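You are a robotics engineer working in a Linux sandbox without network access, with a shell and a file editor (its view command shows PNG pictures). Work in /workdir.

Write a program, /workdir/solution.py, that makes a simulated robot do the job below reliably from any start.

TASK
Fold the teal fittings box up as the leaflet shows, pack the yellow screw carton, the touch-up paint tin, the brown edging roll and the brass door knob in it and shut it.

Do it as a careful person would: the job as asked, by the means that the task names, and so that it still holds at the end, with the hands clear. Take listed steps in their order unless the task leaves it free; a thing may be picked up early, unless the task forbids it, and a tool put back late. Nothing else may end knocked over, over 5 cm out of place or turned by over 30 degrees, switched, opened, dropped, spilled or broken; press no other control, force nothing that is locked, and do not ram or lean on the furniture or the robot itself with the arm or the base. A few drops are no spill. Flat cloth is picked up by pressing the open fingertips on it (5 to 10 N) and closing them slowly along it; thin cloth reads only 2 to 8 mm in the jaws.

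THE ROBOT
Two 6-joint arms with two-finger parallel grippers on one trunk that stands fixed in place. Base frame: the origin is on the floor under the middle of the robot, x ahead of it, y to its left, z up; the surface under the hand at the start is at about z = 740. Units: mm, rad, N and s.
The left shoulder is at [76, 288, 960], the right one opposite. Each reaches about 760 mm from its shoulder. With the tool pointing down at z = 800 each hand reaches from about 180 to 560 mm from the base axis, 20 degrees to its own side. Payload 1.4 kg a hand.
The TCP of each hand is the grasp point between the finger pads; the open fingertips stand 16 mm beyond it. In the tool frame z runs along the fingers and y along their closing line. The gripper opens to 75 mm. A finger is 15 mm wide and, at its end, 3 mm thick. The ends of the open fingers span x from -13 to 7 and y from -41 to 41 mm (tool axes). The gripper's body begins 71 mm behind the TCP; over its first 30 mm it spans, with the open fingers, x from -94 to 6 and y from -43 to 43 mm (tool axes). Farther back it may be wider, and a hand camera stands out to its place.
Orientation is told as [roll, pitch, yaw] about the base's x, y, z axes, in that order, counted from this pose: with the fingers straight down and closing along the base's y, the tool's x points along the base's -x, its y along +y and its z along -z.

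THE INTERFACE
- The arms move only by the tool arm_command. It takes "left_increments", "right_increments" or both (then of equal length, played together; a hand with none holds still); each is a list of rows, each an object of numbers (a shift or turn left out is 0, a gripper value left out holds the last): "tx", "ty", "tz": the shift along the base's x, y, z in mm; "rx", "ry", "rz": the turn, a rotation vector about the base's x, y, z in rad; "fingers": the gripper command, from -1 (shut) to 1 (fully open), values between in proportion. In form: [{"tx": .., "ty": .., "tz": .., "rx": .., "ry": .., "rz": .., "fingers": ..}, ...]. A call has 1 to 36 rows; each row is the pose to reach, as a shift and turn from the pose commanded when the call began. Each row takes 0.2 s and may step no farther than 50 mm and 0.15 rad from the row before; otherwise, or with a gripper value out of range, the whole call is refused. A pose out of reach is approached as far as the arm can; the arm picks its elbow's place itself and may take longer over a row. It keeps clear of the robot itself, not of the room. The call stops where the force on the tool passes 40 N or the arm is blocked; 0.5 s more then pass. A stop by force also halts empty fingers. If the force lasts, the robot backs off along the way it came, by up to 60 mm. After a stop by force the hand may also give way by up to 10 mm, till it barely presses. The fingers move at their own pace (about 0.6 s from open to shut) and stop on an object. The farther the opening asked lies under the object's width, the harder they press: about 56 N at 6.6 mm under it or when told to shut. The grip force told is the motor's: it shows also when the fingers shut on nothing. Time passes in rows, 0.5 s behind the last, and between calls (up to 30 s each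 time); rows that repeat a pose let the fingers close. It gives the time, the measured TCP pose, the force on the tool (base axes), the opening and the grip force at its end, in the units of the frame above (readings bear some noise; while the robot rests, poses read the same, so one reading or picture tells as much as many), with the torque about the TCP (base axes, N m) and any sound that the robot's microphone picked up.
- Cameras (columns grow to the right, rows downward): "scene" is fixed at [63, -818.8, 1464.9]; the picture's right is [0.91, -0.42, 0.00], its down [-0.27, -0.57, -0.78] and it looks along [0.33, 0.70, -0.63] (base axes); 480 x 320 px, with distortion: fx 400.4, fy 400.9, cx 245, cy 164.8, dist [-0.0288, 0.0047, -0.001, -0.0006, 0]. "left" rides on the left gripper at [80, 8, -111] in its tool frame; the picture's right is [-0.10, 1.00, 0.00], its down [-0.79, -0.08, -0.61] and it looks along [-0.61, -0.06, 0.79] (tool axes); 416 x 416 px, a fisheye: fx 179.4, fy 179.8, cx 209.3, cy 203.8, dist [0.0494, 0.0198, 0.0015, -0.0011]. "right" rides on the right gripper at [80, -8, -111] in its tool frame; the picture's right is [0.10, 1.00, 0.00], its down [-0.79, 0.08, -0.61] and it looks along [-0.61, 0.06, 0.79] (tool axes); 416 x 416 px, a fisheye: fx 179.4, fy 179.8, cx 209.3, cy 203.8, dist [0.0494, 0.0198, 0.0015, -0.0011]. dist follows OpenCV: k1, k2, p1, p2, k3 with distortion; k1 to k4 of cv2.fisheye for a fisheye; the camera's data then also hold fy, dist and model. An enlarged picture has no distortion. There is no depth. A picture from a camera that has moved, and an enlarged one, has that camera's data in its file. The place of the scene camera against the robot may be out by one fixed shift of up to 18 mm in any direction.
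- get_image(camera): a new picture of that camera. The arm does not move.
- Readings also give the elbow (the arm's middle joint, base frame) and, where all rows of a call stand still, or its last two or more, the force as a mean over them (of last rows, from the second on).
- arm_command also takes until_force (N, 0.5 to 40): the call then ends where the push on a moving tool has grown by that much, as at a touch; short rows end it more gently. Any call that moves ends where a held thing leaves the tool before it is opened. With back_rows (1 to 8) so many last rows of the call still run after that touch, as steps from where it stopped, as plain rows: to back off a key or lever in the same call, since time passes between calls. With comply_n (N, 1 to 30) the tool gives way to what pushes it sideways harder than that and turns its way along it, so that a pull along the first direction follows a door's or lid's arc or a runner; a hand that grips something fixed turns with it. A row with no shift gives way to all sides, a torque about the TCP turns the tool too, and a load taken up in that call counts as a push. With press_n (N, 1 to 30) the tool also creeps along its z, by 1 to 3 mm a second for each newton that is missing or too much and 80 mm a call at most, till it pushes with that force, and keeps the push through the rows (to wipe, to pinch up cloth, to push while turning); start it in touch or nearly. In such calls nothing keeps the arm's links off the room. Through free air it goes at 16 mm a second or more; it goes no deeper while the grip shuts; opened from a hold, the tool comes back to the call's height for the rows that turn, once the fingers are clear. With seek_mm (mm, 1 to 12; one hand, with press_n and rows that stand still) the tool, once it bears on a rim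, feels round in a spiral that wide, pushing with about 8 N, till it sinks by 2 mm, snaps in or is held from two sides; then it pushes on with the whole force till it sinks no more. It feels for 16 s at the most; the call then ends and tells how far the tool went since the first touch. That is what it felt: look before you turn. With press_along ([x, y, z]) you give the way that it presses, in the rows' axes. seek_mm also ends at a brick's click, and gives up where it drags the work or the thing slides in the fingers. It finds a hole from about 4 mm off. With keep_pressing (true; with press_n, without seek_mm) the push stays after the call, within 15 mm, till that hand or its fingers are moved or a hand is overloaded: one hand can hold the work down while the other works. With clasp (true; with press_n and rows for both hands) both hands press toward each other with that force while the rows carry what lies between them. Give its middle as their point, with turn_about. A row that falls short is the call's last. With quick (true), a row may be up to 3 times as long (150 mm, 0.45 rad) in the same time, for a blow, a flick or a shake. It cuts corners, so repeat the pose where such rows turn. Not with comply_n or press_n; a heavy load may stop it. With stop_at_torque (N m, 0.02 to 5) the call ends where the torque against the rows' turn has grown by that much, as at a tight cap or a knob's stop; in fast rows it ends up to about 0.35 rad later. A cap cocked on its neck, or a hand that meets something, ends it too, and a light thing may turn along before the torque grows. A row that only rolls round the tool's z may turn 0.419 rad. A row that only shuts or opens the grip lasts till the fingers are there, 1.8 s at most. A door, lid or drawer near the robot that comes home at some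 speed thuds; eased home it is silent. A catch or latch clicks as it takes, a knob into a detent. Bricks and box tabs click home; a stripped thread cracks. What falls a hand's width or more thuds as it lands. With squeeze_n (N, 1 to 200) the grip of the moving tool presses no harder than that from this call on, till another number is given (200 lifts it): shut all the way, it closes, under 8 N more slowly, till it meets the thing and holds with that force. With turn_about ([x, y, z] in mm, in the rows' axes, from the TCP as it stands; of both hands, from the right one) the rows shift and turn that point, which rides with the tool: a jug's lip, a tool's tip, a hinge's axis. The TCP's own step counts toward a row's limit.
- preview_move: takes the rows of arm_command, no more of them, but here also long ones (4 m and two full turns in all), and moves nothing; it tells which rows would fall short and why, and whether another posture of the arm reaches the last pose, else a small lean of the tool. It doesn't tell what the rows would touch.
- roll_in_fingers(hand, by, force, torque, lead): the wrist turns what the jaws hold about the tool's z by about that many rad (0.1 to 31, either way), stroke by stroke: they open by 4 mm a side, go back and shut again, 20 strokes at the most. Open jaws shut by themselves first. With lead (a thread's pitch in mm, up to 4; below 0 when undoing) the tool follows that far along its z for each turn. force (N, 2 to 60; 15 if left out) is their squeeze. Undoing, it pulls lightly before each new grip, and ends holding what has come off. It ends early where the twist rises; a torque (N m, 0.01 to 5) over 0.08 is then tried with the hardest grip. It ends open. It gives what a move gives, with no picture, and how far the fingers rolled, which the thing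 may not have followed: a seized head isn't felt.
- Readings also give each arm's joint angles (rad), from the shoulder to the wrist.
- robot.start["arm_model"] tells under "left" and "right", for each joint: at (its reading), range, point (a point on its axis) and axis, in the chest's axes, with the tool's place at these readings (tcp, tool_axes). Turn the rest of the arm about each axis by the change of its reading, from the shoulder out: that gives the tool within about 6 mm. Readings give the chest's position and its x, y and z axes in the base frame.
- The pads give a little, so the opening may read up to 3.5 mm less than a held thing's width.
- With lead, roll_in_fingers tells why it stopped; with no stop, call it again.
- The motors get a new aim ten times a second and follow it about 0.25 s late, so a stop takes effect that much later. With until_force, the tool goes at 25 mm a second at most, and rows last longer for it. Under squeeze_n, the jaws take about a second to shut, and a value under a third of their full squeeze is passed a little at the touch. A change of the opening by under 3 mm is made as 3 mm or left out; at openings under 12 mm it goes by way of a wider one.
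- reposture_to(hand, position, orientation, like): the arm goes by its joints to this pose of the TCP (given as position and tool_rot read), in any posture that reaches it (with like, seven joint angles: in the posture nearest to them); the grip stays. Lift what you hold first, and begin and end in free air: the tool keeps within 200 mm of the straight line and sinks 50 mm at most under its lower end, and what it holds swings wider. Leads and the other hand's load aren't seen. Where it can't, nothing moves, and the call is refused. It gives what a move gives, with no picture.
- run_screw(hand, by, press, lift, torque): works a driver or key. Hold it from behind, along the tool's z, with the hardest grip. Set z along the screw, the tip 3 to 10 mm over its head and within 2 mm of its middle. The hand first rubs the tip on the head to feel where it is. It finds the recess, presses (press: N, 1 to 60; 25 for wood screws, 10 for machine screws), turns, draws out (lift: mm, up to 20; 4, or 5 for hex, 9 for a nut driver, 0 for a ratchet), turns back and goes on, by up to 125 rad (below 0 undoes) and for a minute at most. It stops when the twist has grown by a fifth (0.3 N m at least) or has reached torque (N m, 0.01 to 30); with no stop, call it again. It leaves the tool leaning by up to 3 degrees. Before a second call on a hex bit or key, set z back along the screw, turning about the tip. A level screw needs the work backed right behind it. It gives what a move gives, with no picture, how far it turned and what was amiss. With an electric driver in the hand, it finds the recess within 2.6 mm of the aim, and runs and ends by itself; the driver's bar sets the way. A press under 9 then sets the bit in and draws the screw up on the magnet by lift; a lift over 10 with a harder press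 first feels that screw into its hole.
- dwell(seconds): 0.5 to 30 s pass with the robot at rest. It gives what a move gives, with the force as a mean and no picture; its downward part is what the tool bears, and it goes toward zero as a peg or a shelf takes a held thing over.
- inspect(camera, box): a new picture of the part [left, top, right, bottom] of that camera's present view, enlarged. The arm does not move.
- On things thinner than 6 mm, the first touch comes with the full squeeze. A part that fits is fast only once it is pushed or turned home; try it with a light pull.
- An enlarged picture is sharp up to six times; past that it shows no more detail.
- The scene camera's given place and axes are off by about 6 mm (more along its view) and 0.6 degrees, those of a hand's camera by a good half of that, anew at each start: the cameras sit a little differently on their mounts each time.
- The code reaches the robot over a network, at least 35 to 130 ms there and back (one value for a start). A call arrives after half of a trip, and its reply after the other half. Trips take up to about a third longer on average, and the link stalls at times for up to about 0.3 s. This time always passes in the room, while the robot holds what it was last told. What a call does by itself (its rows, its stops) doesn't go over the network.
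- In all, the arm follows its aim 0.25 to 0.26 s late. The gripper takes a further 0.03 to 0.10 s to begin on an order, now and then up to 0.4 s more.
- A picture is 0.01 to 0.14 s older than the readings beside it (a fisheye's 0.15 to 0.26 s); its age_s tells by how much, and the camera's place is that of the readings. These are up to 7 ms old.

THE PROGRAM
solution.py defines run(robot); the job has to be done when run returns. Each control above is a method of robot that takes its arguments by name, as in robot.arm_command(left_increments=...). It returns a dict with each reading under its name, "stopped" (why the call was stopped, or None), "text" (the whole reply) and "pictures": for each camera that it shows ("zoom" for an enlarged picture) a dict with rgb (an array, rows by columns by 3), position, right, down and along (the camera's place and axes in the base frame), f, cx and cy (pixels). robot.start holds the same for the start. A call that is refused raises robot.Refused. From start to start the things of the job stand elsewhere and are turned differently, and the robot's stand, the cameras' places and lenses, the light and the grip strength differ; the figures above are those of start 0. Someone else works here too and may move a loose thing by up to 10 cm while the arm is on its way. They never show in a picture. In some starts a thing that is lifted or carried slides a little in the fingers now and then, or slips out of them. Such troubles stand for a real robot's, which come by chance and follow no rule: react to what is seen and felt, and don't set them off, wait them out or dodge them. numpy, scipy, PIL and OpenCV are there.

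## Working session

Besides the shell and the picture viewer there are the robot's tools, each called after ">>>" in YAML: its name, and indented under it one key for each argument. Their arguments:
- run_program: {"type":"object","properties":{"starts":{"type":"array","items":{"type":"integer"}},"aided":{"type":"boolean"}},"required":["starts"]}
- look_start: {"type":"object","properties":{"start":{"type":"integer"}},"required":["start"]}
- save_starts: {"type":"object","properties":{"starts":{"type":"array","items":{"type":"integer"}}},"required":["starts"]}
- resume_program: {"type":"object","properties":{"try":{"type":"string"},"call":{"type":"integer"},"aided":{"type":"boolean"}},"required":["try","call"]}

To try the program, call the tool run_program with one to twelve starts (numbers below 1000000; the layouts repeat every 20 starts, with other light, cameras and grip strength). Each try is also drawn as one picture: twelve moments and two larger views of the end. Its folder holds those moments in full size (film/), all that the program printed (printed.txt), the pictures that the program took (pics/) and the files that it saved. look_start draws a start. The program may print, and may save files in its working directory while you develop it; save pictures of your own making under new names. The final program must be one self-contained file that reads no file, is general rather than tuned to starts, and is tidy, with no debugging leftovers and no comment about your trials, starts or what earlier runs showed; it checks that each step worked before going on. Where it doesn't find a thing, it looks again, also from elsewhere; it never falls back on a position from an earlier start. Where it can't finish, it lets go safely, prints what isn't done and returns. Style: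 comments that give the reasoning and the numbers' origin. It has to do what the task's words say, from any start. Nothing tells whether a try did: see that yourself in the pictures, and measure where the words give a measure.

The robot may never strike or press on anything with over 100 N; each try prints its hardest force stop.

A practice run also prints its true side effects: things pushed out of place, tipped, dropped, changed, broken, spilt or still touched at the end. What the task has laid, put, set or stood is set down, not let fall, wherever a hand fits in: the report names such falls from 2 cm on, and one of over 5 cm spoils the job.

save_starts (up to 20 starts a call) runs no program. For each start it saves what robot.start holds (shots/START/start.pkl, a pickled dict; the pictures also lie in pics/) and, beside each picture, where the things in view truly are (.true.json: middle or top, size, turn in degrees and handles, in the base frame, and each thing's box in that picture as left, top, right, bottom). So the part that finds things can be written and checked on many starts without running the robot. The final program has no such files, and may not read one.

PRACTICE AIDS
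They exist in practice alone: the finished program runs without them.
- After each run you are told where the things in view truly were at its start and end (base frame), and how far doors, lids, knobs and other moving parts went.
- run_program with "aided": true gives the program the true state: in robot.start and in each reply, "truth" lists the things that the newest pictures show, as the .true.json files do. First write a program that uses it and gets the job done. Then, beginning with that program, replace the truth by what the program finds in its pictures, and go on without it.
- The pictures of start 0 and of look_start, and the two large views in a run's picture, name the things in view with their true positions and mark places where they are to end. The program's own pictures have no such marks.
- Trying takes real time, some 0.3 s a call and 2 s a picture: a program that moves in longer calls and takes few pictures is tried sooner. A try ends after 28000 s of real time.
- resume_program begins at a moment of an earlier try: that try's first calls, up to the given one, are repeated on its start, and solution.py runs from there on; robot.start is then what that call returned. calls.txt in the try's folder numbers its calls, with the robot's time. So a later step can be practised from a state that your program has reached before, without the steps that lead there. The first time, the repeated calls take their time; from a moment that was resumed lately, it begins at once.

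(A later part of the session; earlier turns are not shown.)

>>> run_program:
  starts: [120,123,124,126,127,128,131,134,135,136,137,139]
  aided: true

```text
start 120: the program ran to its end; ended at 1183 s after 606 calls; force stops 0; side effects: none; picture: runs/072_start120/film.png
truly, at the start (base frame, mm): teal fittings box middle [331.0, -7.0, 741.0], turned -71.0 degrees; yellow screw carton middle [284.0, 270.0, 752.0], turned -108.0 degrees; teal fittings box inside top [332.0, -6.0, 743.0], turned -71.0 degrees; touch-up paint tin middle [196.0, 156.0, 755.0], turned -155.0 degrees; brown edging roll middle [515.0, -183.0, 751.0], turned -89.0 degrees; brass door knob middle [278.0, -347.0, 753.0], turned 77.0 degrees; teal fittings box left side middle [292.0, 108.0, 741.0], turned to 0.0 degrees (shut 90.0, open 0.0); teal fittings box left front ear middle [195.0, 75.0, 741.0], turned to -0.0 degrees (shut 90.0, open 0.0); teal fittings box right front ear middle [272.0, -153.0, 741.0], turned to -0.0 degrees (shut 90.0, open 0.0); teal fittings box front wall middle [235.0, -39.0, 741.0], turned to -0.0 degrees (shut 90.0, open 0.0); teal fittings box right side middle [369.0, -121.0, 741.0], turned to 0.0 degrees (shut 90.0, open 0.0); teal fittings box wall top middle [209.0, -47.0, 741.0], turned to -0.0 degrees (shut 90.0, open 0.0); teal fittings box left back ear middle [387.0, 140.0, 741.0], turned to 0.0 degrees (shut 90.0, open 0.0); teal fittings box inner wall middle [184.0, -56.0, 741.0], turned to 0.0 degrees (shut 90.0, open 0.0); teal fittings box back wall middle [426.0, 26.0, 741.0], turned to -0.0 degrees (shut 90.0, open 0.0); teal fittings box right back ear middle [464.0, -89.0, 741.0], turned to 0.0 degrees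 (shut 90.0, open 0.0)
truly, at the end (base frame, mm): teal fittings box middle [367.0, -20.0, 741.0], turned -41.0 degrees; teal fittings box wall top middle [319.0, -75.0, 790.0], turned to 88.4 degrees (shut 90.0, open 0.0); teal fittings box front wall middle [316.0, -78.0, 766.0], turned to 89.4 degrees (shut 90.0, open 0.0); teal fittings box inner wall middle [321.0, -72.0, 766.0], turned to 90.7 degrees (shut 90.0, open 0.0); fittings box leaflet middle [682.0, -353.0, 873.0], turned -91.0 degrees; teal fittings box right side middle [440.0, -84.0, 766.0], turned to 89.9 degrees (shut 90.0, open 0.0); teal fittings box right lid wing middle [438.0, -80.0, 768.0], turned to 87.8 degrees (shut 90.0, open 0.0); teal fittings box left lid wing middle [299.0, 43.0, 768.0], turned to 87.8 degrees (shut 90.0, open 0.0); teal fittings box left side middle [295.0, 44.0, 766.0], turned to 89.5 degrees (shut 90.0, open 0.0); teal fittings box back wall middle [418.0, 37.0, 766.0], turned to 90.2 degrees (shut 90.0, open 0.0); pin-on hinge middle [378.0, -855.0, 759.0], turned -90.0 degrees; teal fittings box lid middle [370.0, -17.0, 787.0], turned to 92.0 degrees (shut 90.0, open 0.0)
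truly, parts that move: teal fittings box left side turns from 90 (shut) to 0 (open) degrees: 0 at the start, 0 to 143.8 on the way, 89.5 at the end; teal fittings box left front ear turns from 90 (shut) to 0 (open) degrees: -0 at the start, -17 to 143.8 on the way, 89.6 at the end; teal fittings box right front ear turns from 90 (shut) to 0 (open) degrees: -0 at the start, -13 to 144.9 on the way, 89.6 at the end; teal fittings box front wall turns from 90 (shut) to 0 (open) degrees: -0 at the start, -0 to 90.8 on the way, 89.4 at the end; teal fittings box right side turns from 90 (shut) to 0 (open) degrees: 0 at the start, 0 to 142.3 on the way, 89.9 at the end; teal fittings box wall top turns from 90 (shut) to 0 (open) degrees: -0 at the start, -0 to 95.9 on the way, 88.4 at the end; teal fittings box left back ear turns from 90 (shut) to 0 (open) degrees: 0 at the start, -17.4 to 145.9 on the way, 89.7 at the end; teal fittings box inner wall turns from 90 (shut) to 0 (open) degrees: 0 at the start, 0 to 110.7 on the way, 90.7 at the end
The box is folded, packed and shut.
calls 606 real 2462 sim 1182.3 {'repos': '2,2', 'arm_c': '397,1714', 'get_i': '158,308', 'inspe': '38,47', 'dwell': '11,283'} truth fw89.4 wt88.4 iw90.7 bw90.2 lid92.0 flap88.2 ls89.5 lfe89.6 lbe89.7 lw87.8 rs89.9 rfe89.6 rbe86.7 rw87.8

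start 123: the program ran to its end; ended at 1110 s after 581 calls; force stops 0; side effects: none; picture: runs/072_start123/film.png
truly, at the start (base frame, mm): teal fittings box middle [420.0, -74.0, 741.0], turned -81.0 degrees; yellow screw carton middle [476.0, 127.0, 752.0], turned -160.0 degrees; teal fittings box inside top [422.0, -74.0, 743.0], turned -81.0 degrees; touch-up paint tin middle [489.0, 246.0, 755.0], turned -41.0 degrees; brown edging roll middle [494.0, -368.0, 751.0], turned 76.0 degrees; brass door knob middle [341.0, -436.0, 753.0], turned 174.0 degrees; teal fittings box right front ear middle [338.0, -209.0, 741.0], turned to -0.0 degrees (shut 90.0, open 0.0); teal fittings box right side middle [440.0, -193.0, 741.0], turned to 0.0 degrees (shut 90.0, open 0.0); teal fittings box front wall middle [321.0, -90.0, 741.0], turned to -0.0 degrees (shut 90.0, open 0.0); teal fittings box wall top middle [294.0, -94.0, 741.0], turned to -0.0 degrees (shut 90.0, open 0.0); teal fittings box inner wall middle [267.0, -99.0, 741.0], turned to -0.0 degrees (shut 90.0, open 0.0); teal fittings box right back ear middle [538.0, -177.0, 741.0], turned to 0.0 degrees (shut 90.0, open 0.0); teal fittings box back wall middle [520.0, -58.0, 741.0], turned to -0.0 degrees (shut 90.0, open 0.0); teal fittings box right lid wing middle [635.0, -151.0, 741.0], turned to 0.0 degrees (shut 90.0, open 0.0); teal fittings box left front ear middle [300.0, 29.0, 741.0], turned to -0.0 degrees (shut 90.0, open 0.0); teal fittings box left side middle [401.0, 45.0, 741.0], turned to 0.0 degrees (shut 90.0, open 0.0)
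truly, at the end (base frame, mm): teal fittings box middle [380.0, -10.0, 741.0], turned -41.0 degrees; teal fittings box wall top middle [332.0, -66.0, 790.0], turned to 89.7 degrees (shut 90.0, open 0.0); teal fittings box front wall middle [330.0, -68.0, 766.0], turned to 89.4 degrees (shut 90.0, open 0.0); fittings box leaflet middle [704.0, -468.0, 873.0], turned -85.0 degrees; teal fittings box inner wall middle [335.0, -63.0, 766.0], turned to 89.4 degrees (shut 90.0, open 0.0); teal fittings box right side middle [454.0, -73.0, 766.0], turned to 89.5 degrees (shut 90.0, open 0.0); teal fittings box right lid wing middle [452.0, -69.0, 769.0], turned to 87.8 degrees (shut 90.0, open 0.0); teal fittings box left side middle [307.0, 53.0, 766.0], turned to 89.5 degrees (shut 90.0, open 0.0); teal fittings box back wall middle [431.0, 48.0, 766.0], turned to 89.6 degrees (shut 90.0, open 0.0); teal fittings box lid middle [384.0, -6.0, 788.0], turned to 91.8 degrees (shut 90.0, open 0.0)
truly, parts that move: teal fittings box right front ear turns from 90 (shut) to 0 (open) degrees: -0 at the start, -13.9 to 144.9 on the way, 89.6 at the end; teal fittings box right side turns from 90 (shut) to 0 (open) degrees: 0 at the start, 0 to 142.8 on the way, 89.5 at the end; teal fittings box front wall turns from 90 (shut) to 0 (open) degrees: -0 at the start, -0.8 to 90.9 on the way, 89.4 at the end; teal fittings box wall top turns from 90 (shut) to 0 (open) degrees: -0 at the start, -0 to 96.6 on the way, 89.7 at the end; teal fittings box inner wall turns from 90 (shut) to 0 (open) degrees: -0 at the start, -0 to 109.4 on the way, 89.4 at the end; teal fittings box right back ear turns from 90 (shut) to 0 (open) degrees: 0 at the start, -14.2 to 145.8 on the way, 86.7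 at the end; teal fittings box back wall turns from 90 (shut) to 0 (open) degrees: -0 at the start, -1 to 90.5 on the way, 89.6 at the end; teal fittings box right lid wing turns from 90 (shut) to 0 (open) degrees: 0 at the start, 0 to 144.7 on the way, 87.8 at the end
moving the paint tin aside: the fingers read 0.0 mm, not its width
moving the paint tin aside: it is not where it should be
The box is folded, packed and shut.
calls 581 real 2209 sim 1110.2 {'repos': '4,6', 'arm_c': '372,1521', 'get_i': '158,297', 'inspe': '36,38', 'dwell': '11,258'} truth fw89.4 wt89.7 iw89.4 bw89.6 lid91.8 flap88.3 ls89.5 lfe89.6 lbe89.6 lw87.8 rs89.5 rfe89.6 rbe86.7 rw87.8

start 124: the program ran to its end; ended at 1185 s after 622 calls; force stops 0; side effects: none; picture: runs/072_start124/film.png
truly, at the start (base frame, mm): teal fittings box middle [396.0, -63.0, 741.0], turned -72.0 degrees; yellow screw carton middle [440.0, 145.0, 752.0], turned -130.0 degrees; teal fittings box inside top [398.0, -63.0, 743.0], turned -72.0 degrees; touch-up paint tin middle [541.0, 194.0, 755.0], turned 68.0 degrees; brown edging roll middle [440.0, -240.0, 751.0], turned -128.0 degrees; brass door knob middle [253.0, -269.0, 753.0], turned -108.0 degrees; teal fittings box right front ear middle [335.0, -209.0, 741.0], turned to -0.0 degrees (shut 90.0, open 0.0); teal fittings box left side middle [360.0, 52.0, 741.0], turned to 0.0 degrees (shut 90.0, open 0.0); teal fittings box right side middle [432.0, -178.0, 741.0], turned to 0.0 degrees (shut 90.0, open 0.0); teal fittings box left front ear middle [262.0, 21.0, 741.0], turned to -0.0 degrees (shut 90.0, open 0.0); teal fittings box front wall middle [300.0, -94.0, 741.0], turned to -0.0 degrees (shut 90.0, open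 0.0); teal fittings box left back ear middle [455.0, 82.0, 741.0], turned to 0.0 degrees (shut 90.0, open 0.0); teal fittings box wall top middle [274.0, -102.0, 741.0], turned to -0.0 degrees (shut 90.0, open 0.0); teal fittings box inner wall middle [248.0, -110.0, 741.0], turned to 0.0 degrees (shut 90.0, open 0.0); teal fittings box right back ear middle [528.0, -148.0, 741.0], turned to 0.0 degrees (shut 90.0, open 0.0); teal fittings box back wall middle [492.0, -33.0, 741.0], turned to -0.0 degrees (shut 90.0, open 0.0)
truly, at the end (base frame, mm): teal fittings box middle [371.0, -17.0, 741.0], turned -44.0 degrees; teal fittings box wall top middle [320.0, -70.0, 790.0], turned to 88.6 degrees (shut 90.0, open 0.0); teal fittings box front wall middle [318.0, -72.0, 766.0], turned to 89.4 degrees (shut 90.0, open 0.0); teal fittings box left side middle [302.0, 50.0, 766.0], turned to 89.5 degrees (shut 90.0, open 0.0); teal fittings box left lid wing middle [306.0, 49.0, 768.0], turned to 87.8 degrees (shut 90.0, open 0.0); teal fittings box inner wall middle [322.0, -67.0, 766.0], turned to 90.6 degrees (shut 90.0, open 0.0); teal fittings box right side middle [440.0, -84.0, 766.0], turned to 89.5 degrees (shut 90.0, open 0.0); teal fittings box right lid wing middle [439.0, -80.0, 768.0], turned to 87.8 degrees (shut 90.0, open 0.0); teal fittings box back wall middle [424.0, 38.0, 766.0], turned to 90.5 degrees (shut 90.0, open 0.0); teal fittings box lid middle [374.0, -14.0, 786.0], turned to 92.2 degrees (shut 90.0, open 0.0)
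truly, parts that move: teal fittings box right front ear turns from 90 (shut) to 0 (open) degrees: -0 at the start, -13.5 to 144.3 on the way, 89.6 at the end; teal fittings box left side turns from 90 (shut) to 0 (open) degrees: 0 at the start, 0 to 143 on the way, 89.5 at the end; teal fittings box right side turns from 90 (shut) to 0 (open) degrees: 0 at the start, 0 to 142.6 on the way, 89.5 at the end; teal fittings box left front ear turns from 90 (shut) to 0 (open) degrees: -0 at the start, -14.4 to 145.1 on the way, 89.6 at the end; teal fittings box front wall turns from 90 (shut) to 0 (open) degrees: -0 at the start, -0.1 to 91.1 on the way, 89.4 at the end; teal fittings box left back ear turns from 90 (shut) to 0 (open) degrees: 0 at the start, -14.6 to 144.4 on the way, 90 at the end; teal fittings box wall top turns from 90 (shut) to 0 (open) degrees: -0 at the start, -0 to 97.1 on the way, 88.6 at the end; teal fittings box inner wall turns from 90 (shut) to 0 (open) degrees: 0 at the start, 0 to 110.5 on the way, 90.6 at the end
shutting the lid: the box has moved
shutting the lid: the box does not look as expected
The box is folded, packed and shut.
calls 622 real 2374 sim 1184.6 {'repos': '2,3', 'arm_c': '403,1624', 'get_i': '165,297', 'inspe': '40,40', 'dwell': '12,319'} truth fw89.4 wt88.6 iw90.6 bw90.5 lid92.2 flap88.1 ls89.5 lfe89.6 lbe90.0 lw87.8 rs89.5 rfe89.6 rbe87.0 rw87.8

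start 126: the program ran to its end; ended at 1091 s after 593 calls; force stops 0; side effects: none; picture: runs/072_start126/film.png
truly, at the start (base frame, mm): teal fittings box middle [393.0, -29.0, 741.0], turned -88.0 degrees; yellow screw carton middle [205.0, 227.0, 752.0], turned 84.0 degrees; teal fittings box inside top [394.0, -29.0, 743.0], turned -88.0 degrees; touch-up paint tin middle [502.0, 207.0, 755.0], turned 122.0 degrees; brown edging roll middle [331.0, -241.0, 751.0], turned 62.0 degrees; brass door knob middle [564.0, -254.0, 753.0], turned -107.0 degrees; teal fittings box right side middle [397.0, -150.0, 741.0], turned to 0.0 degrees (shut 90.0, open 0.0); teal fittings box right front ear middle [294.0, -153.0, 741.0], turned to -0.0 degrees (shut 90.0, open 0.0); teal fittings box left front ear middle [286.0, 88.0, 741.0], turned to -0.0 degrees (shut 90.0, open 0.0); teal fittings box right back ear middle [497.0, -146.0, 741.0], turned to 0.0 degrees (shut 90.0, open 0.0); teal fittings box wall top middle [264.0, -33.0, 741.0], turned to -0.0 degrees (shut 90.0, open 0.0); teal fittings box inner wall middle [238.0, -34.0, 741.0], turned to 0.0 degrees (shut 90.0, open 0.0); teal fittings box front wall middle [292.0, -32.0, 741.0], turned to -0.0 degrees (shut 90.0, open 0.0); teal fittings box left side middle [389.0, 92.0, 741.0], turned to 0.0 degrees (shut 90.0, open 0.0); teal fittings box back wall middle [493.0, -26.0, 741.0], turned to -0.0 degrees (shut 90.0, open 0.0); teal fittings box right lid wing middle [595.0, -133.0, 741.0], turned to 0.0 degrees (shut 90.0, open 0.0)
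truly, at the end (base frame, mm): teal fittings box wall top middle [328.0, -72.0, 790.0], turned to 87.3 degrees (shut 90.0, open 0.0); teal fittings box front wall middle [325.0, -74.0, 766.0], turned to 89.4 degrees (shut 90.0, open 0.0); teal fittings box lid flap middle [333.0, -65.0, 775.0], turned to 88.6 degrees (shut 90.0, open 0.0); fittings box leaflet middle [704.0, -368.0, 873.0], turned -90.0 degrees; teal fittings box right side middle [449.0, -81.0, 766.0], turned to 89.5 degrees (shut 90.0, open 0.0); teal fittings box right lid wing middle [448.0, -75.0, 774.0], turned to 87.7 degrees (shut 90.0, open 0.0); teal fittings box left lid wing middle [309.0, 48.0, 774.0], turned to 87.7 degrees (shut 90.0, open 0.0); teal fittings box left side middle [304.0, 48.0, 766.0], turned to 89.5 degrees (shut 90.0, open 0.0); teal fittings box back wall middle [428.0, 42.0, 766.0], turned to 87.2 degrees (shut 90.0, open 0.0); pin-on hinge middle [378.0, -855.0, 759.0], turned -90.0 degrees; teal fittings box lid middle [381.0, -11.0, 792.0], turned to 90.6 degrees (shut 90.0, open 0.0)
truly, parts that move: teal fittings box right side turns from 90 (shut) to 0 (open) degrees: 0 at the start, 0 to 143.2 on the way, 89.5 at the end; teal fittings box right front ear turns from 90 (shut) to 0 (open) degrees: -0 at the start, -14.9 to 143.9 on the way, 89.6 at the end; teal fittings box left front ear turns from 90 (shut) to 0 (open) degrees: -0 at the start, -13.5 to 144.5 on the way, 89.6 at the end; teal fittings box right back ear turns from 90 (shut) to 0 (open) degrees: 0 at the start, -15.3 to 146.9 on the way, 87.4 at the end; teal fittings box wall top turns from 90 (shut) to 0 (open) degrees: -0 at the start, -0 to 88.2 on the way, 87.3 at the end; teal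 fittings box inner wall turns from 90 (shut) to 0 (open) degrees: 0 at the start, 0 to 110.4 on the way, 91.9 at the end; teal fittings box front wall turns from 90 (shut) to 0 (open) degrees: -0 at the start, -0 to 91.1 on the way, 89.4 at the end; teal fittings box left side turns from 90 (shut) to 0 (open) degrees: 0 at the start, 0 to 142.6 on the way, 89.5 at the end
The box is folded, packed and shut.
calls 593 real 2182 sim 1090.3 {'repos': '5,6', 'arm_c': '392,1518', 'get_i': '150,266', 'inspe': '35,34', 'dwell': '11,266'} truth fw89.4 wt87.3 iw91.9 bw87.2 lid90.6 flap88.6 ls89.5 lfe89.6 lbe89.4 lw87.7 rs89.5 rfe89.6 rbe87.4 rw87.7

start 127: the program ran to its end; ended at 1192 s after 632 calls; force stops 0; side effects: none; picture: runs/072_start127/film.png
truly, at the start (base frame, mm): teal fittings box middle [341.0, 18.0, 741.0], turned -88.0 degrees; yellow screw carton middle [373.0, 303.0, 752.0], turned 123.0 degrees; teal fittings box inside top [343.0, 18.0, 743.0], turned -88.0 degrees; touch-up paint tin middle [558.0, 207.0, 755.0], turned 92.0 degrees; brown edging roll middle [442.0, -299.0, 751.0], turned -145.0 degrees; brass door knob middle [274.0, -196.0, 753.0], turned 48.0 degrees; teal fittings box left side middle [336.0, 138.0, 741.0], turned to 0.0 degrees (shut 90.0, open 0.0); teal fittings box left back ear middle [436.0, 142.0, 741.0], turned to 0.0 degrees (shut 90.0, open 0.0); teal fittings box left front ear middle [234.0, 134.0, 741.0], turned to -0.0 degrees (shut 90.0, open 0.0); teal fittings box back wall middle [442.0, 22.0, 741.0], turned to -0.0 degrees (shut 90.0, open 0.0); teal fittings box left lid wing middle [536.0, 136.0, 741.0], turned to 0.0 degrees (shut 90.0, open 0.0); teal fittings box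 right side middle [347.0, -103.0, 741.0], turned to 0.0 degrees (shut 90.0, open 0.0); teal fittings box right front ear middle [244.0, -107.0, 741.0], turned to -0.0 degrees (shut 90.0, open 0.0); teal fittings box front wall middle [241.0, 13.0, 741.0], turned to -0.0 degrees (shut 90.0, open 0.0); teal fittings box wall top middle [213.0, 12.0, 741.0], turned to -0.0 degrees (shut 90.0, open 0.0); teal fittings box right back ear middle [447.0, -98.0, 741.0], turned to 0.0 degrees (shut 90.0, open 0.0)
truly, at the end (base frame, mm): teal fittings box middle [383.0, -11.0, 741.0], turned -41.0 degrees; fittings box leaflet middle [659.0, -334.0, 873.0], turned -85.0 degrees; teal fittings box wall top middle [334.0, -67.0, 790.0], turned to 89.0 degrees (shut 90.0, open 0.0); pin-on hinge middle [379.0, -805.0, 759.0], turned -90.0 degrees; teal fittings box front wall middle [332.0, -69.0, 766.0], turned to 89.4 degrees (shut 90.0, open 0.0); teal fittings box inner wall middle [337.0, -64.0, 766.0], turned to 90.2 degrees (shut 90.0, open 0.0); teal fittings box lid flap middle [339.0, -61.0, 769.0], turned to 88.6 degrees (shut 90.0, open 0.0); teal fittings box left side middle [310.0, 52.0, 766.0], turned to 89.5 degrees (shut 90.0, open 0.0); teal fittings box right side middle [456.0, -75.0, 766.0], turned to 89.5 degrees (shut 90.0, open 0.0); teal fittings box right lid wing middle [454.0, -71.0, 771.0], turned to 87.7 degrees (shut 90.0, open 0.0); teal fittings box back wall middle [434.0, 46.0, 766.0], turned to 88.9 degrees (shut 90.0, open 0.0); teal fittings box lid middle [387.0, -7.0, 789.0], turned to 91.4 degrees (shut 90.0, open 0.0)
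truly, parts that move: teal fittings box left side turns from 90 (shut) to 0 (open) degrees: 0 at the start, 0 to 144 on the way, 89.5 at the end; teal fittings box left back ear turns from 90 (shut) to 0 (open) degrees: 0 at the start, -17.9 to 145.7 on the way, 89.5 at the end; teal fittings box left front ear turns from 90 (shut) to 0 (open) degrees: -0 at the start, -17.5 to 144.3 on the way, 89.6 at the end; teal fittings box back wall turns from 90 (shut) to 0 (open) degrees: -0 at the start, -0.8 to 90.5 on the way, 88.9 at the end; teal fittings box left lid wing turns from 90 (shut) to 0 (open) degrees: 0 at the start, 0 to 145.7 on the way, 87.7 at the end; teal fittings box right side turns from 90 (shut) to 0 (open) degrees: 0 at the start, 0 to 142.6 on the way, 89.5 at the end; teal fittings box right front ear turns from 90 (shut) to 0 (open) degrees: -0 at the start, -13.6 to 145.7 on the way, 89.6 at the end; teal fittings box front wall turns from 90 (shut) to 0 (open) degrees: -0 at the start, -0 to 91.1 on the way, 89.4 at the end
The box is folded, packed and shut.
calls 632 real 2402 sim 1191.7 {'repos': '2,3', 'arm_c': '412,1644', 'get_i': '166,304', 'inspe': '41,41', 'dwell': '11,282'} truth fw89.4 wt89.0 iw90.2 bw88.9 lid91.4 flap88.6 ls89.5 lfe89.6 lbe89.5 lw87.7 rs89.5 rfe89.6 rbe86.7 rw87.5

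start 128: the program ran to its end; ended at 1152 s after 614 calls; force stops 0; side effects: none; picture: runs/072_start128/film.png
truly, at the start (base frame, mm): teal fittings box middle [430.0, 68.0, 741.0], turned -100.0 degrees; yellow screw carton middle [602.0, 316.0, 752.0], turned -62.0 degrees; teal fittings box inside top [432.0, 67.0, 743.0], turned -100.0 degrees; touch-up paint tin middle [488.0, 359.0, 755.0], turned -23.0 degrees; brown edging roll middle [382.0, -269.0, 751.0], turned -27.0 degrees; brass door knob middle [345.0, -99.0, 753.0], turned -63.0 degrees; teal fittings box right front ear middle [308.0, -33.0, 741.0], turned to -0.0 degrees (shut 90.0, open 0.0); teal fittings box right side middle [408.0, -51.0, 741.0], turned to 0.0 degrees (shut 90.0, open 0.0); teal fittings box left front ear middle [351.0, 205.0, 741.0], turned to -0.0 degrees (shut 90.0, open 0.0); teal fittings box front wall middle [331.0, 86.0, 741.0], turned to -0.0 degrees (shut 90.0, open 0.0); teal fittings box wall top middle [304.0, 91.0, 741.0], turned to -0.0 degrees (shut 90.0, open 0.0); teal fittings box inner wall middle [278.0, 95.0, 741.0], turned to 0.0 degrees (shut 90.0, open 0.0); teal fittings box right back ear middle [507.0, -69.0, 741.0], turned to 0.0 degrees (shut 90.0, open 0.0); teal fittings box left side middle [452.0, 186.0, 741.0], turned to 0.0 degrees (shut 90.0, open 0.0); teal fittings box back wall middle [529.0, 50.0, 741.0], turned to -0.0 degrees (shut 90.0, open 0.0); teal fittings box left back ear middle [550.0, 168.0, 741.0], turned to 0.0 degrees (shut 90.0, open 0.0)
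truly, at the end (base frame, mm): teal fittings box middle [385.0, -21.0, 741.0], turned -44.0 degrees; pin-on hinge middle [478.0, -755.0, 759.0], turned -90.0 degrees; teal fittings box wall top middle [334.0, -74.0, 790.0], turned to 89.8 degrees (shut 90.0, open 0.0); teal fittings box front wall middle [332.0, -76.0, 766.0], turned to 89.4 degrees (shut 90.0, open 0.0); teal fittings box inner wall middle [337.0, -71.0, 766.0], turned to 89.3 degrees (shut 90.0, open 0.0); teal fittings box right side middle [455.0, -89.0, 766.0], turned to 89.5 degrees (shut 90.0, open 0.0); teal fittings box left side middle [316.0, 46.0, 766.0], turned to 89.5 degrees (shut 90.0, open 0.0); teal fittings box back wall middle [439.0, 33.0, 766.0], turned to 90.5 degrees (shut 90.0, open 0.0); teal fittings box lid middle [389.0, -18.0, 786.0], turned to 92.1 degrees (shut 90.0, open 0.0)
truly, parts that move: teal fittings box right front ear turns from 90 (shut) to 0 (open) degrees: -0 at the start, -14.4 to 144.2 on the way, 89.6 at the end; teal fittings box right side turns from 90 (shut) to 0 (open) degrees: 0 at the start, 0 to 143 on the way, 89.5 at the end; teal fittings box left front ear turns from 90 (shut) to 0 (open) degrees: -0 at the start, -13.4 to 145.1 on the way, 89.6 at the end; teal fittings box front wall turns from 90 (shut) to 0 (open) degrees: -0 at the start, -0.6 to 91 on the way, 89.4 at the end; teal fittings box wall top turns from 90 (shut) to 0 (open) degrees: -0 at the start, -0 to 96.9 on the way, 89.8 at the end; teal fittings box inner wall turns from 90 (shut) to 0 (open) degrees: 0 at the start, 0 to 109.1 on the way, 89.3 at the end; teal fittings box right back ear turns from 90 (shut) to 0 (open) degrees: 0 at the start, -14.7 to 145.6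 on the way, 86.6 at the end; teal fittings box left side turns from 90 (shut) to 0 (open) degrees: 0 at the start, 0 to 142.5 on the way, 89.5 at the end
packing the screw carton: it is not where it should be
The box is folded, packed and shut.
calls 614 real 2302 sim 1151.3 {'repos': '4,5', 'arm_c': '400,1587', 'get_i': '161,277', 'inspe': '37,40', 'dwell': '12,306'} truth fw89.4 wt89.8 iw89.3 bw90.5 lid92.1 flap88.1 ls89.5 lfe89.6 lbe90.0 lw87.8 rs89.5 rfe89.6 rbe86.6 rw87.8

start 131: the program ran to its end; ended at 1135 s after 606 calls; force stops 0; side effects: none; picture: runs/072_start131/film.png
truly, at the start (base frame, mm): teal fittings box middle [450.0, 72.0, 741.0], turned -102.0 degrees; yellow screw carton middle [283.0, 237.0, 752.0], turned -150.0 degrees; teal fittings box inside top [452.0, 72.0, 743.0], turned -102.0 degrees; touch-up paint tin middle [363.0, 290.0, 755.0], turned 109.0 degrees; brown edging roll middle [418.0, -197.0, 751.0], turned 24.0 degrees; brass door knob middle [286.0, -207.0, 753.0], turned -4.0 degrees; teal fittings box right front ear middle [325.0, -25.0, 741.0], turned to -0.0 degrees (shut 90.0, open 0.0); teal fittings box inner wall middle [298.0, 104.0, 741.0], turned to 0.0 degrees (shut 90.0, open 0.0); teal fittings box left front ear middle [375.0, 211.0, 741.0], turned to -0.0 degrees (shut 90.0, open 0.0); teal fittings box wall top middle [325.0, 98.0, 741.0], turned to -0.0 degrees (shut 90.0, open 0.0); teal fittings box front wall middle [352.0, 92.0, 741.0], turned to -0.0 degrees (shut 90.0, open 0.0); teal fittings box right side middle [426.0, -46.0, 741.0], turned to 0.0 degrees (shut 90.0, open 0.0); teal fittings box left side middle [475.0, 190.0, 741.0], turned to 0.0 degrees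 (shut 90.0, open 0.0); teal fittings box right back ear middle [524.0, -67.0, 741.0], turned to 0.0 degrees (shut 90.0, open 0.0); teal fittings box left back ear middle [573.0, 169.0, 741.0], turned to 0.0 degrees (shut 90.0, open 0.0); teal fittings box back wall middle [549.0, 51.0, 741.0], turned to -0.0 degrees (shut 90.0, open 0.0)
truly, at the end (base frame, mm): teal fittings box middle [395.0, -20.0, 741.0], turned -45.0 degrees; fittings box leaflet middle [671.0, -331.0, 873.0], turned -80.0 degrees; teal fittings box wall top middle [343.0, -71.0, 790.0], turned to 82.2 degrees (shut 90.0, open 0.0); teal fittings box front wall middle [340.0, -74.0, 766.0], turned to 89.4 degrees (shut 90.0, open 0.0); teal fittings box inner wall middle [345.0, -69.0, 767.0], turned to 96.8 degrees (shut 90.0, open 0.0); teal fittings box left side middle [327.0, 49.0, 766.0], turned to 89.5 degrees (shut 90.0, open 0.0); teal fittings box left lid wing middle [331.0, 48.0, 768.0], turned to 87.8 degrees (shut 90.0, open 0.0); teal fittings box right side middle [463.0, -88.0, 766.0], turned to 89.5 degrees (shut 90.0, open 0.0); teal fittings box right lid wing middle [462.0, -84.0, 768.0], turned to 87.8 degrees (shut 90.0, open 0.0); teal fittings box back wall middle [449.0, 34.0, 766.0], turned to 90.5 degrees (shut 90.0, open 0.0); pin-on hinge middle [428.0, -855.0, 759.0], turned -90.0 degrees; teal fittings box lid middle [398.0, -16.0, 786.0], turned to 92.1 degrees (shut 90.0, open 0.0)
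truly, parts that move: teal fittings box right front ear turns from 90 (shut) to 0 (open) degrees: -0 at the start, -14.3 to 145.3 on the way, 89.6 at the end; teal fittings box inner wall turns from 90 (shut) to 0 (open) degrees: 0 at the start, 0 to 112.8 on the way, 96.8 at the end; teal fittings box left front ear turns from 90 (shut) to 0 (open) degrees: -0 at the start, -13.2 to 145 on the way, 89.6 at the end; teal fittings box wall top turns from 90 (shut) to 0 (open) degrees: -0 at the start, -0 to 83.2 on the way, 82.2 at the end; teal fittings box front wall turns from 90 (shut) to 0 (open) degrees: -0 at the start, -0 to 90.8 on the way, 89.4 at the end; teal fittings box right side turns from 90 (shut) to 0 (open) degrees: 0 at the start, 0 to 142.9 on the way, 89.5 at the end; teal fittings box left side turns from 90 (shut) to 0 (open) degrees: 0 at the start, 0 to 142.4 on the way, 89.5 at the end; teal fittings box right back ear turns from 90 (shut) to 0 (open) degrees: 0 at the start, -14.6 to 145.8 on the way, 86.7 at the end
The box is folded, packed and shut.
calls 606 real 2268 sim 1134.9 {'repos': '5,6', 'arm_c': '389,1537', 'get_i': '161,286', 'inspe': '40,37', 'dwell': '11,275'} truth fw89.4 wt82.2 iw96.8 bw90.5 lid92.1 flap88.2 ls89.5 lfe89.6 lbe90.0 lw87.8 rs89.5 rfe89.6 rbe86.7 rw87.4

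start 134: the program ran to its end; ended at 398 s after 234 calls; force stops 0; side effects: spares right side is still touched; spares left front ear is still touched; picture: runs/072_start134/film.png
truly, at the start (base frame, mm): teal fittings box middle [475.0, 60.0, 741.0], turned -53.0 degrees; yellow screw carton middle [522.0, 370.0, 752.0], turned -32.0 degrees; teal fittings box inside top [477.0, 61.0, 743.0], turned -53.0 degrees; touch-up paint tin middle [366.0, 263.0, 755.0], turned 94.0 degrees; brown edging roll middle [605.0, -235.0, 751.0], turned -82.0 degrees; brass door knob middle [568.0, -105.0, 753.0], turned -26.0 degrees; teal fittings box left side middle [403.0, 157.0, 741.0], turned to 0.0 degrees (shut 90.0, open 0.0); teal fittings box left front ear middle [321.0, 95.0, 741.0], turned to -0.0 degrees (shut 90.0, open 0.0); teal fittings box left back ear middle [484.0, 216.0, 741.0], turned to 0.0 degrees (shut 90.0, open 0.0); teal fittings box front wall middle [395.0, 0.0, 741.0], turned to -0.0 degrees (shut 90.0, open 0.0); teal fittings box left lid wing middle [569.0, 267.0, 741.0], turned to 0.0 degrees (shut 90.0, open 0.0); teal fittings box wall top middle [373.0, -17.0, 741.0], turned to -0.0 degrees (shut 90.0, open 0.0); teal fittings box back wall middle [556.0, 120.0, 741.0], turned to -0.0 degrees (shut 90.0, open 0.0); teal fittings box inner wall middle [351.0, -33.0, 741.0], turned to 0.0 degrees (shut 90.0, open 0.0); teal fittings box lid middle [633.0, 177.0, 741.0], turned to 0.0 degrees (shut 90.0, open 0.0); teal fittings box right side middle [547.0, -37.0, 741.0], turned to 0.0 degrees (shut 90.0, open 0.0)
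truly, at the end (base frame, mm): teal fittings box middle [474.0, 65.0, 742.0], turned -53.0 degrees; yellow screw carton middle [522.0, 370.0, 752.0], turned -32.0 degrees; teal fittings box inside top [475.0, 66.0, 743.0], turned -53.0 degrees; touch-up paint tin middle [359.0, 404.0, 755.0], turned 112.0 degrees; brown edging roll middle [535.0, -390.0, 751.0], turned -89.0 degrees; brass door knob middle [414.0, -392.0, 753.0], turned -43.0 degrees; teal fittings box right side middle [532.0, -14.0, 766.0], turned to 87.1 degrees (shut 90.0, open 0.0); teal fittings box left front ear middle [348.0, 71.0, 767.0], turned to 38.0 degrees (shut 90.0, open 0.0); teal fittings box front wall middle [393.0, 4.0, 742.0], turned to 0.3 degrees (shut 90.0, open 0.0); teal fittings box wall top middle [371.0, -12.0, 742.0], turned to -0.0 degrees (shut 90.0, open 0.0); teal fittings box right front ear middle [451.0, -76.0, 765.0], turned to -0.9 degrees (shut 90.0, open 0.0); teal fittings box inner wall middle [350.0, -29.0, 742.0], turned to -0.0 degrees (shut 90.0, open 0.0); teal fittings box left side middle [415.0, 143.0, 766.0], turned to 86.1 degrees (shut 90.0, open 0.0); teal fittings box right back ear middle [613.0, 46.0, 766.0], turned to -1.0 degrees (shut 90.0, open 0.0); teal fittings box back wall middle [554.0, 125.0, 742.0], turned to -0.2 degrees (shut 90.0, open 0.0); teal fittings box left back ear middle [495.0, 203.0, 766.0], turned to -0.9 degrees (shut 90.0, open 0.0)
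truly, parts that move: teal fittings box left side turns from 90 (shut) to 0 (open) degrees: 0 at the start, 0 to 141.5 on the way, 86.1 at the end; teal fittings box left front ear turns from 90 (shut) to 0 (open) degrees: -0 at the start, -11.2 to 47.8 on the way, 38 at the end; teal fittings box left back ear turns from 90 (shut) to 0 (open) degrees: 0 at the start, -11.5 to 0.1 on the way, -0.9 at the end; teal fittings box front wall turns from 90 (shut) to 0 (open) degrees: -0 at the start, -0 to 1.3 on the way, 0.3 at the end; teal fittings box left lid wing turns from 90 (shut) to 0 (open) degrees: 0 at the start, 0 to 0.1 on the way, 0.1 at the end; teal fittings box wall top turns from 90 (shut) to 0 (open) degrees: -0 at the start, -0 to -0 on the way, -0 at the end; teal fittings box back wall turns from 90 (shut) to 0 (open) degrees: -0 at the start, -1.4 to 0.8 on the way, -0.2 at the end; teal fittings box inner wall turns from 90 (shut) to 0 (open) degrees: 0 at the start, 0 to 0 on the way, -0 at the end
moving the edging roll aside: it has slipped out of the fingers
folding the left front ear in: a pose was out of reach
folding the left front ear in: a pose was out of reach
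folding the left front ear in: a pose was out of reach
folding the left front ear in: a pose was out of reach
folding the left front ear in: a pose was out of reach
Not done: folding the left front ear in, folding the left back ear in, folding the right front ear in, folding the right back ear in, locking the front wall, folding the left wing in, folding the right wing in, folding the flap in, raising the back wall, packing the screw carton, packing the paint tin, packing the edging roll, packing the door knob, shutting the lid
letting go: a pose was out of reach
letting go: a pose was out of reach
letting go: a pose was out of reach
calls 234 real 785 sim 397.5 {'repos': '2,3', 'arm_c': '152,535', 'get_i': '66,159', 'inspe': '11,14', 'dwell': '3,38'} truth fw0.3 wt-0.0 iw-0.0 bw-0.2 lid0.0 flap0.0 ls86.1 lfe38.0 lbe-0.9 lw0.1 rs87.1 rfe-0.9 rbe-1.0 rw0.6

start 135: the program ran to its end; ended at 1050 s after 556 calls; force stops 0; side effects: none; picture: runs/072_start135/film.png
truly, at the start (base frame, mm): teal fittings box middle [353.0, -181.0, 741.0], turned -45.0 degrees; yellow screw carton middle [349.0, 58.0, 752.0], turned 30.0 degrees; teal fittings box inside top [354.0, -180.0, 743.0], turned -45.0 degrees; touch-up paint tin middle [649.0, 149.0, 755.0], turned 90.0 degrees; brown edging roll middle [287.0, -444.0, 751.0], turned 70.0 degrees; brass door knob middle [476.0, -452.0, 753.0], turned -157.0 degrees; teal fittings box left back ear middle [339.0, -25.0, 741.0], turned to 0.0 degrees (shut 90.0, open 0.0); teal fittings box left side middle [268.0, -95.0, 741.0], turned to 0.0 degrees (shut 90.0, open 0.0); teal fittings box left lid wing middle [416.0, 38.0, 741.0], turned to 0.0 degrees (shut 90.0, open 0.0); teal fittings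 box left front ear middle [195.0, -168.0, 741.0], turned to -0.0 degrees (shut 90.0, open 0.0); teal fittings box back wall middle [424.0, -110.0, 741.0], turned to -0.0 degrees (shut 90.0, open 0.0); teal fittings box right front ear middle [366.0, -339.0, 741.0], turned to -0.0 degrees (shut 90.0, open 0.0); teal fittings box wall top middle [262.0, -271.0, 741.0], turned to -0.0 degrees (shut 90.0, open 0.0); teal fittings box inner wall middle [243.0, -290.0, 741.0], turned to 0.0 degrees (shut 90.0, open 0.0); teal fittings box front wall middle [282.0, -252.0, 741.0], turned to -0.0 degrees (shut 90.0, open 0.0); teal fittings box lid middle [492.0, -42.0, 741.0], turned to 0.0 degrees (shut 90.0, open 0.0)
truly, at the end (base frame, mm): fittings box leaflet middle [696.0, -482.0, 873.0], turned -89.0 degrees; teal fittings box wall top middle [336.0, -64.0, 790.0], turned to 89.8 degrees (shut 90.0, open 0.0); teal fittings box front wall middle [333.0, -66.0, 766.0], turned to 89.4 degrees (shut 90.0, open 0.0); teal fittings box inner wall middle [338.0, -61.0, 766.0], turned to 89.3 degrees (shut 90.0, open 0.0); teal fittings box right side middle [456.0, -77.0, 766.0], turned to 89.5 degrees (shut 90.0, open 0.0); teal fittings box left side middle [316.0, 56.0, 766.0], turned to 89.5 degrees (shut 90.0, open 0.0); teal fittings box right lid wing middle [455.0, -73.0, 768.0], turned to 87.8 degrees (shut 90.0, open 0.0); teal fittings box back wall middle [439.0, 45.0, 766.0], turned to 90.5 degrees (shut 90.0, open 0.0); teal fittings box lid middle [390.0, -7.0, 786.0], turned to 92.1 degrees (shut 90.0, open 0.0)
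truly, parts that move: teal fittings box left back ear turns from 90 (shut) to 0 (open) degrees: 0 at the start, -15.8 to 145.2 on the way, 90 at the end; teal fittings box left side turns from 90 (shut) to 0 (open) degrees: 0 at the start, 0 to 143.3 on the way, 89.5 at the end; teal fittings box left lid wing turns from 90 (shut) to 0 (open) degrees: 0 at the start, 0 to 144.8 on the way, 87.8 at the end; teal fittings box left front ear turns from 90 (shut) to 0 (open) degrees: -0 at the start, -15 to 145 on the way, 89.6 at the end; teal fittings box back wall turns from 90 (shut) to 0 (open) degrees: -0 at the start, -1.1 to 90.5 on the way, 90.5 at the end; teal fittings box right front ear turns from 90 (shut) to 0 (open) degrees: -0 at the start, -14.9 to 145.3 on the way, 89.6 at the end; teal fittings box wall top turns from 90 (shut) to 0 (open) degrees: -0 at the start, -0 to 97.3 on the way, 89.8 at the end; teal fittings box inner wall turns from 90 (shut) to 0 (open) degrees: 0 at the start, 0 to 110.6 on the way, 89.3 at the end
The box is folded, packed and shut.
calls 556 real 2187 sim 1049.4 {'repos': '4,4', 'arm_c': '363,1520', 'get_i': '144,267', 'inspe': '34,33', 'dwell': '11,282'} truth fw89.4 wt89.8 iw89.3 bw90.5 lid92.1 flap88.1 ls89.5 lfe89.6 lbe90.0 lw87.8 rs89.5 rfe89.6 rbe86.4 rw87.8

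start 136: the program ran to its end; ended at 1170 s after 626 calls; force stops 0; side effects: none; picture: runs/072_start136/film.png
truly, at the start (base frame, mm): teal fittings box middle [442.0, 108.0, 741.0], turned -79.0 degrees; yellow screw carton middle [437.0, 311.0, 752.0], turned 33.0 degrees; teal fittings box inside top [443.0, 108.0, 743.0], turned -79.0 degrees; touch-up paint tin middle [347.0, 461.0, 755.0], turned 75.0 degrees; brown edging roll middle [370.0, -259.0, 751.0], turned 89.0 degrees; brass door knob middle [504.0, -150.0, 753.0], turned -70.0 degrees; teal fittings box left front ear middle [318.0, 207.0, 741.0], turned to -0.0 degrees (shut 90.0, open 0.0); teal fittings box right front ear middle [363.0, -30.0, 741.0], turned to -0.0 degrees (shut 90.0, open 0.0); teal fittings box left side middle [419.0, 226.0, 741.0], turned to 0.0 degrees (shut 90.0, open 0.0); teal fittings box right side middle [464.0, -11.0, 741.0], turned to 0.0 degrees (shut 90.0, open 0.0); teal fittings box front wall middle [343.0, 89.0, 741.0], turned to -0.0 degrees (shut 90.0, open 0.0); teal fittings box wall top middle [316.0, 84.0, 741.0], turned to -0.0 degrees (shut 90.0, open 0.0); teal fittings box inner wall middle [289.0, 79.0, 741.0], turned to 0.0 degrees (shut 90.0, open 0.0); teal fittings box left back ear middle [518.0, 245.0, 741.0], turned to 0.0 degrees (shut 90.0, open 0.0); teal fittings box right back ear middle [562.0, 8.0, 741.0], turned to 0.0 degrees (shut 90.0, open 0.0); teal fittings box back wall middle [541.0, 126.0, 741.0], turned to -0.0 degrees (shut 90.0, open 0.0)
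truly, at the end (base frame, mm): teal fittings box inside top [387.0, -10.0, 743.0], turned -43.0 degrees; pin-on hinge middle [429.0, -755.0, 759.0], turned -90.0 degrees; teal fittings box left back ear middle [384.0, 89.0, 766.0], turned to 90.0 degrees (shut 90.0, open 0.0); teal fittings box wall top middle [336.0, -66.0, 790.0], turned to 89.3 degrees (shut 90.0, open 0.0); teal fittings box front wall middle [333.0, -68.0, 766.0], turned to 89.4 degrees (shut 90.0, open 0.0); teal fittings box inner wall middle [338.0, -63.0, 766.0], turned to 89.9 degrees (shut 90.0, open 0.0); teal fittings box left side middle [315.0, 54.0, 766.0], turned to 89.5 degrees (shut 90.0, open 0.0); teal fittings box left lid wing middle [319.0, 53.0, 768.0], turned to 87.8 degrees (shut 90.0, open 0.0); teal fittings box right side middle [457.0, -77.0, 766.0], turned to 89.5 degrees (shut 90.0, open 0.0); teal fittings box right lid wing middle [455.0, -73.0, 768.0], turned to 87.8 degrees (shut 90.0, open 0.0); teal fittings box back wall middle [438.0, 44.0, 766.0], turned to 90.5 degrees (shut 90.0, open 0.0); teal fittings box lid middle [389.0, -8.0, 786.0], turned to 92.1 degrees (shut 90.0, open 0.0)
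truly, parts that move: teal fittings box left front ear turns from 90 (shut) to 0 (open) degrees: -0 at the start, -14.6 to 144.7 on the way, 89.6 at the end; teal fittings box right front ear turns from 90 (shut) to 0 (open) degrees: -0 at the start, -14.2 to 143.2 on the way, 89.6 at the end; teal fittings box left side turns from 90 (shut) to 0 (open) degrees: 0 at the start, 0 to 143.1 on the way, 89.5 at the end; teal fittings box right side turns from 90 (shut) to 0 (open) degrees: 0 at the start, 0 to 142.9 on the way, 89.5 at the end; teal fittings box front wall turns from 90 (shut) to 0 (open) degrees: -0 at the start, -0 to 91.2 on the way, 89.4 at the end; teal fittings box wall top turns from 90 (shut) to 0 (open) degrees: -0 at the start, -0.1 to 96.7 on the way, 89.3 at the end; teal fittings box inner wall turns from 90 (shut) to 0 (open) degrees: 0 at the start, 0 to 109.9 on the way, 89.9 at the end; teal fittings box left back ear turns from 90 (shut) to 0 (open) degrees: 0 at the start, -14.8 to 146 on the way, 90 at the end
packing the door knob: the fingers read 0.0 mm, not its width
packing the door knob: it is not where it should be
The box is folded, packed and shut.
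calls 626 real 2393 sim 1169.8 {'repos': '4,4', 'arm_c': '408,1660', 'get_i': '165,301', 'inspe': '38,43', 'dwell': '11,289'} truth fw89.4 wt89.3 iw89.9 bw90.5 lid92.1 flap88.1 ls89.5 lfe89.6 lbe90.0 lw87.8 rs89.5 rfe89.6 rbe87.4 rw87.8

start 137: the program ran to its end; ended at 1066 s after 582 calls; force stops 0; side effects: none; picture: runs/072_start137/film.png
truly, at the start (base frame, mm): teal fittings box middle [308.0, -64.0, 741.0], turned -117.0 degrees; yellow screw carton middle [312.0, 137.0, 752.0], turned 87.0 degrees; teal fittings box inside top [309.0, -65.0, 743.0], turned -117.0 degrees; touch-up paint tin middle [448.0, 114.0, 755.0], turned 46.0 degrees; brown edging roll middle [482.0, -363.0, 751.0], turned 56.0 degrees; brass door knob middle [413.0, -302.0, 753.0], turned 177.0 degrees; teal fittings box left front ear middle [272.0, 90.0, 741.0], turned to -0.0 degrees (shut 90.0, open 0.0); teal fittings box front wall middle [218.0, -18.0, 741.0], turned to -0.0 degrees (shut 90.0, open 0.0); teal fittings box left side middle [363.0, 43.0, 741.0], turned to 0.0 degrees (shut 90.0, open 0.0); teal fittings box wall top middle [194.0, -5.0, 741.0], turned to -0.0 degrees (shut 90.0, open 0.0); teal fittings box inner wall middle [170.0, 7.0, 741.0], turned to -0.0 degrees (shut 90.0, open 0.0); teal fittings box right side middle [252.0, -172.0, 741.0], turned to 0.0 degrees (shut 90.0, open 0.0); teal fittings box right back ear middle [341.0, -217.0, 741.0], turned to 0.0 degrees (shut 90.0, open 0.0); teal fittings box left back ear middle [452.0, -3.0, 741.0], turned to 0.0 degrees (shut 90.0, open 0.0); teal fittings box back wall middle [397.0, -111.0, 741.0], turned to -0.0 degrees (shut 90.0, open 0.0); teal fittings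 box right front ear middle [161.0, -124.0, 741.0], turned to -0.0 degrees (shut 90.0, open 0.0)
truly, at the end (base frame, mm): fittings box leaflet middle [671.0, -466.0, 873.0], turned -83.0 degrees; teal fittings box wall top middle [336.0, -74.0, 790.0], turned to 89.9 degrees (shut 90.0, open 0.0); teal fittings box front wall middle [334.0, -76.0, 766.0], turned to 89.4 degrees (shut 90.0, open 0.0); teal fittings box inner wall middle [339.0, -71.0, 766.0], turned to 89.2 degrees (shut 90.0, open 0.0); teal fittings box right side middle [457.0, -88.0, 766.0], turned to 89.5 degrees (shut 90.0, open 0.0); teal fittings box right lid wing middle [456.0, -83.0, 768.0], turned to 87.8 degrees (shut 90.0, open 0.0); teal fittings box left side middle [317.0, 46.0, 766.0], turned to 89.5 degrees (shut 90.0, open 0.0); teal fittings box back wall middle [440.0, 34.0, 766.0], turned to 90.2 degrees (shut 90.0, open 0.0); teal fittings box lid middle [390.0, -17.0, 787.0], turned to 92.0 degrees (shut 90.0, open 0.0)
truly, parts that move: teal fittings box left front ear turns from 90 (shut) to 0 (open) degrees: -0 at the start, -14.5 to 145.1 on the way, 89.6 at the end; teal fittings box front wall turns from 90 (shut) to 0 (open) degrees: -0 at the start, -0 to 90.8 on the way, 89.4 at the end; teal fittings box left side turns from 90 (shut) to 0 (open) degrees: 0 at the start, 0 to 143 on the way, 89.5 at the end; teal fittings box wall top turns from 90 (shut) to 0 (open) degrees: -0 at the start, -0 to 97.7 on the way, 89.9 at the end; teal fittings box inner wall turns from 90 (shut) to 0 (open) degrees: -0 at the start, -0 to 109.6 on the way, 89.2 at the end; teal fittings box right side turns from 90 (shut) to 0 (open) degrees: 0 at the start, 0 to 143.9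 on the way, 89.5 at the end; teal fittings box right back ear turns from 90 (shut) to 0 (open) degrees: 0 at the start, -17.6 to 145.7 on the way, 86.7 at the end; teal fittings box left back ear turns from 90 (shut) to 0 (open) degrees: 0 at the start, -14.8 to 145.5 on the way, 89.7 at the end
The box is folded, packed and shut.
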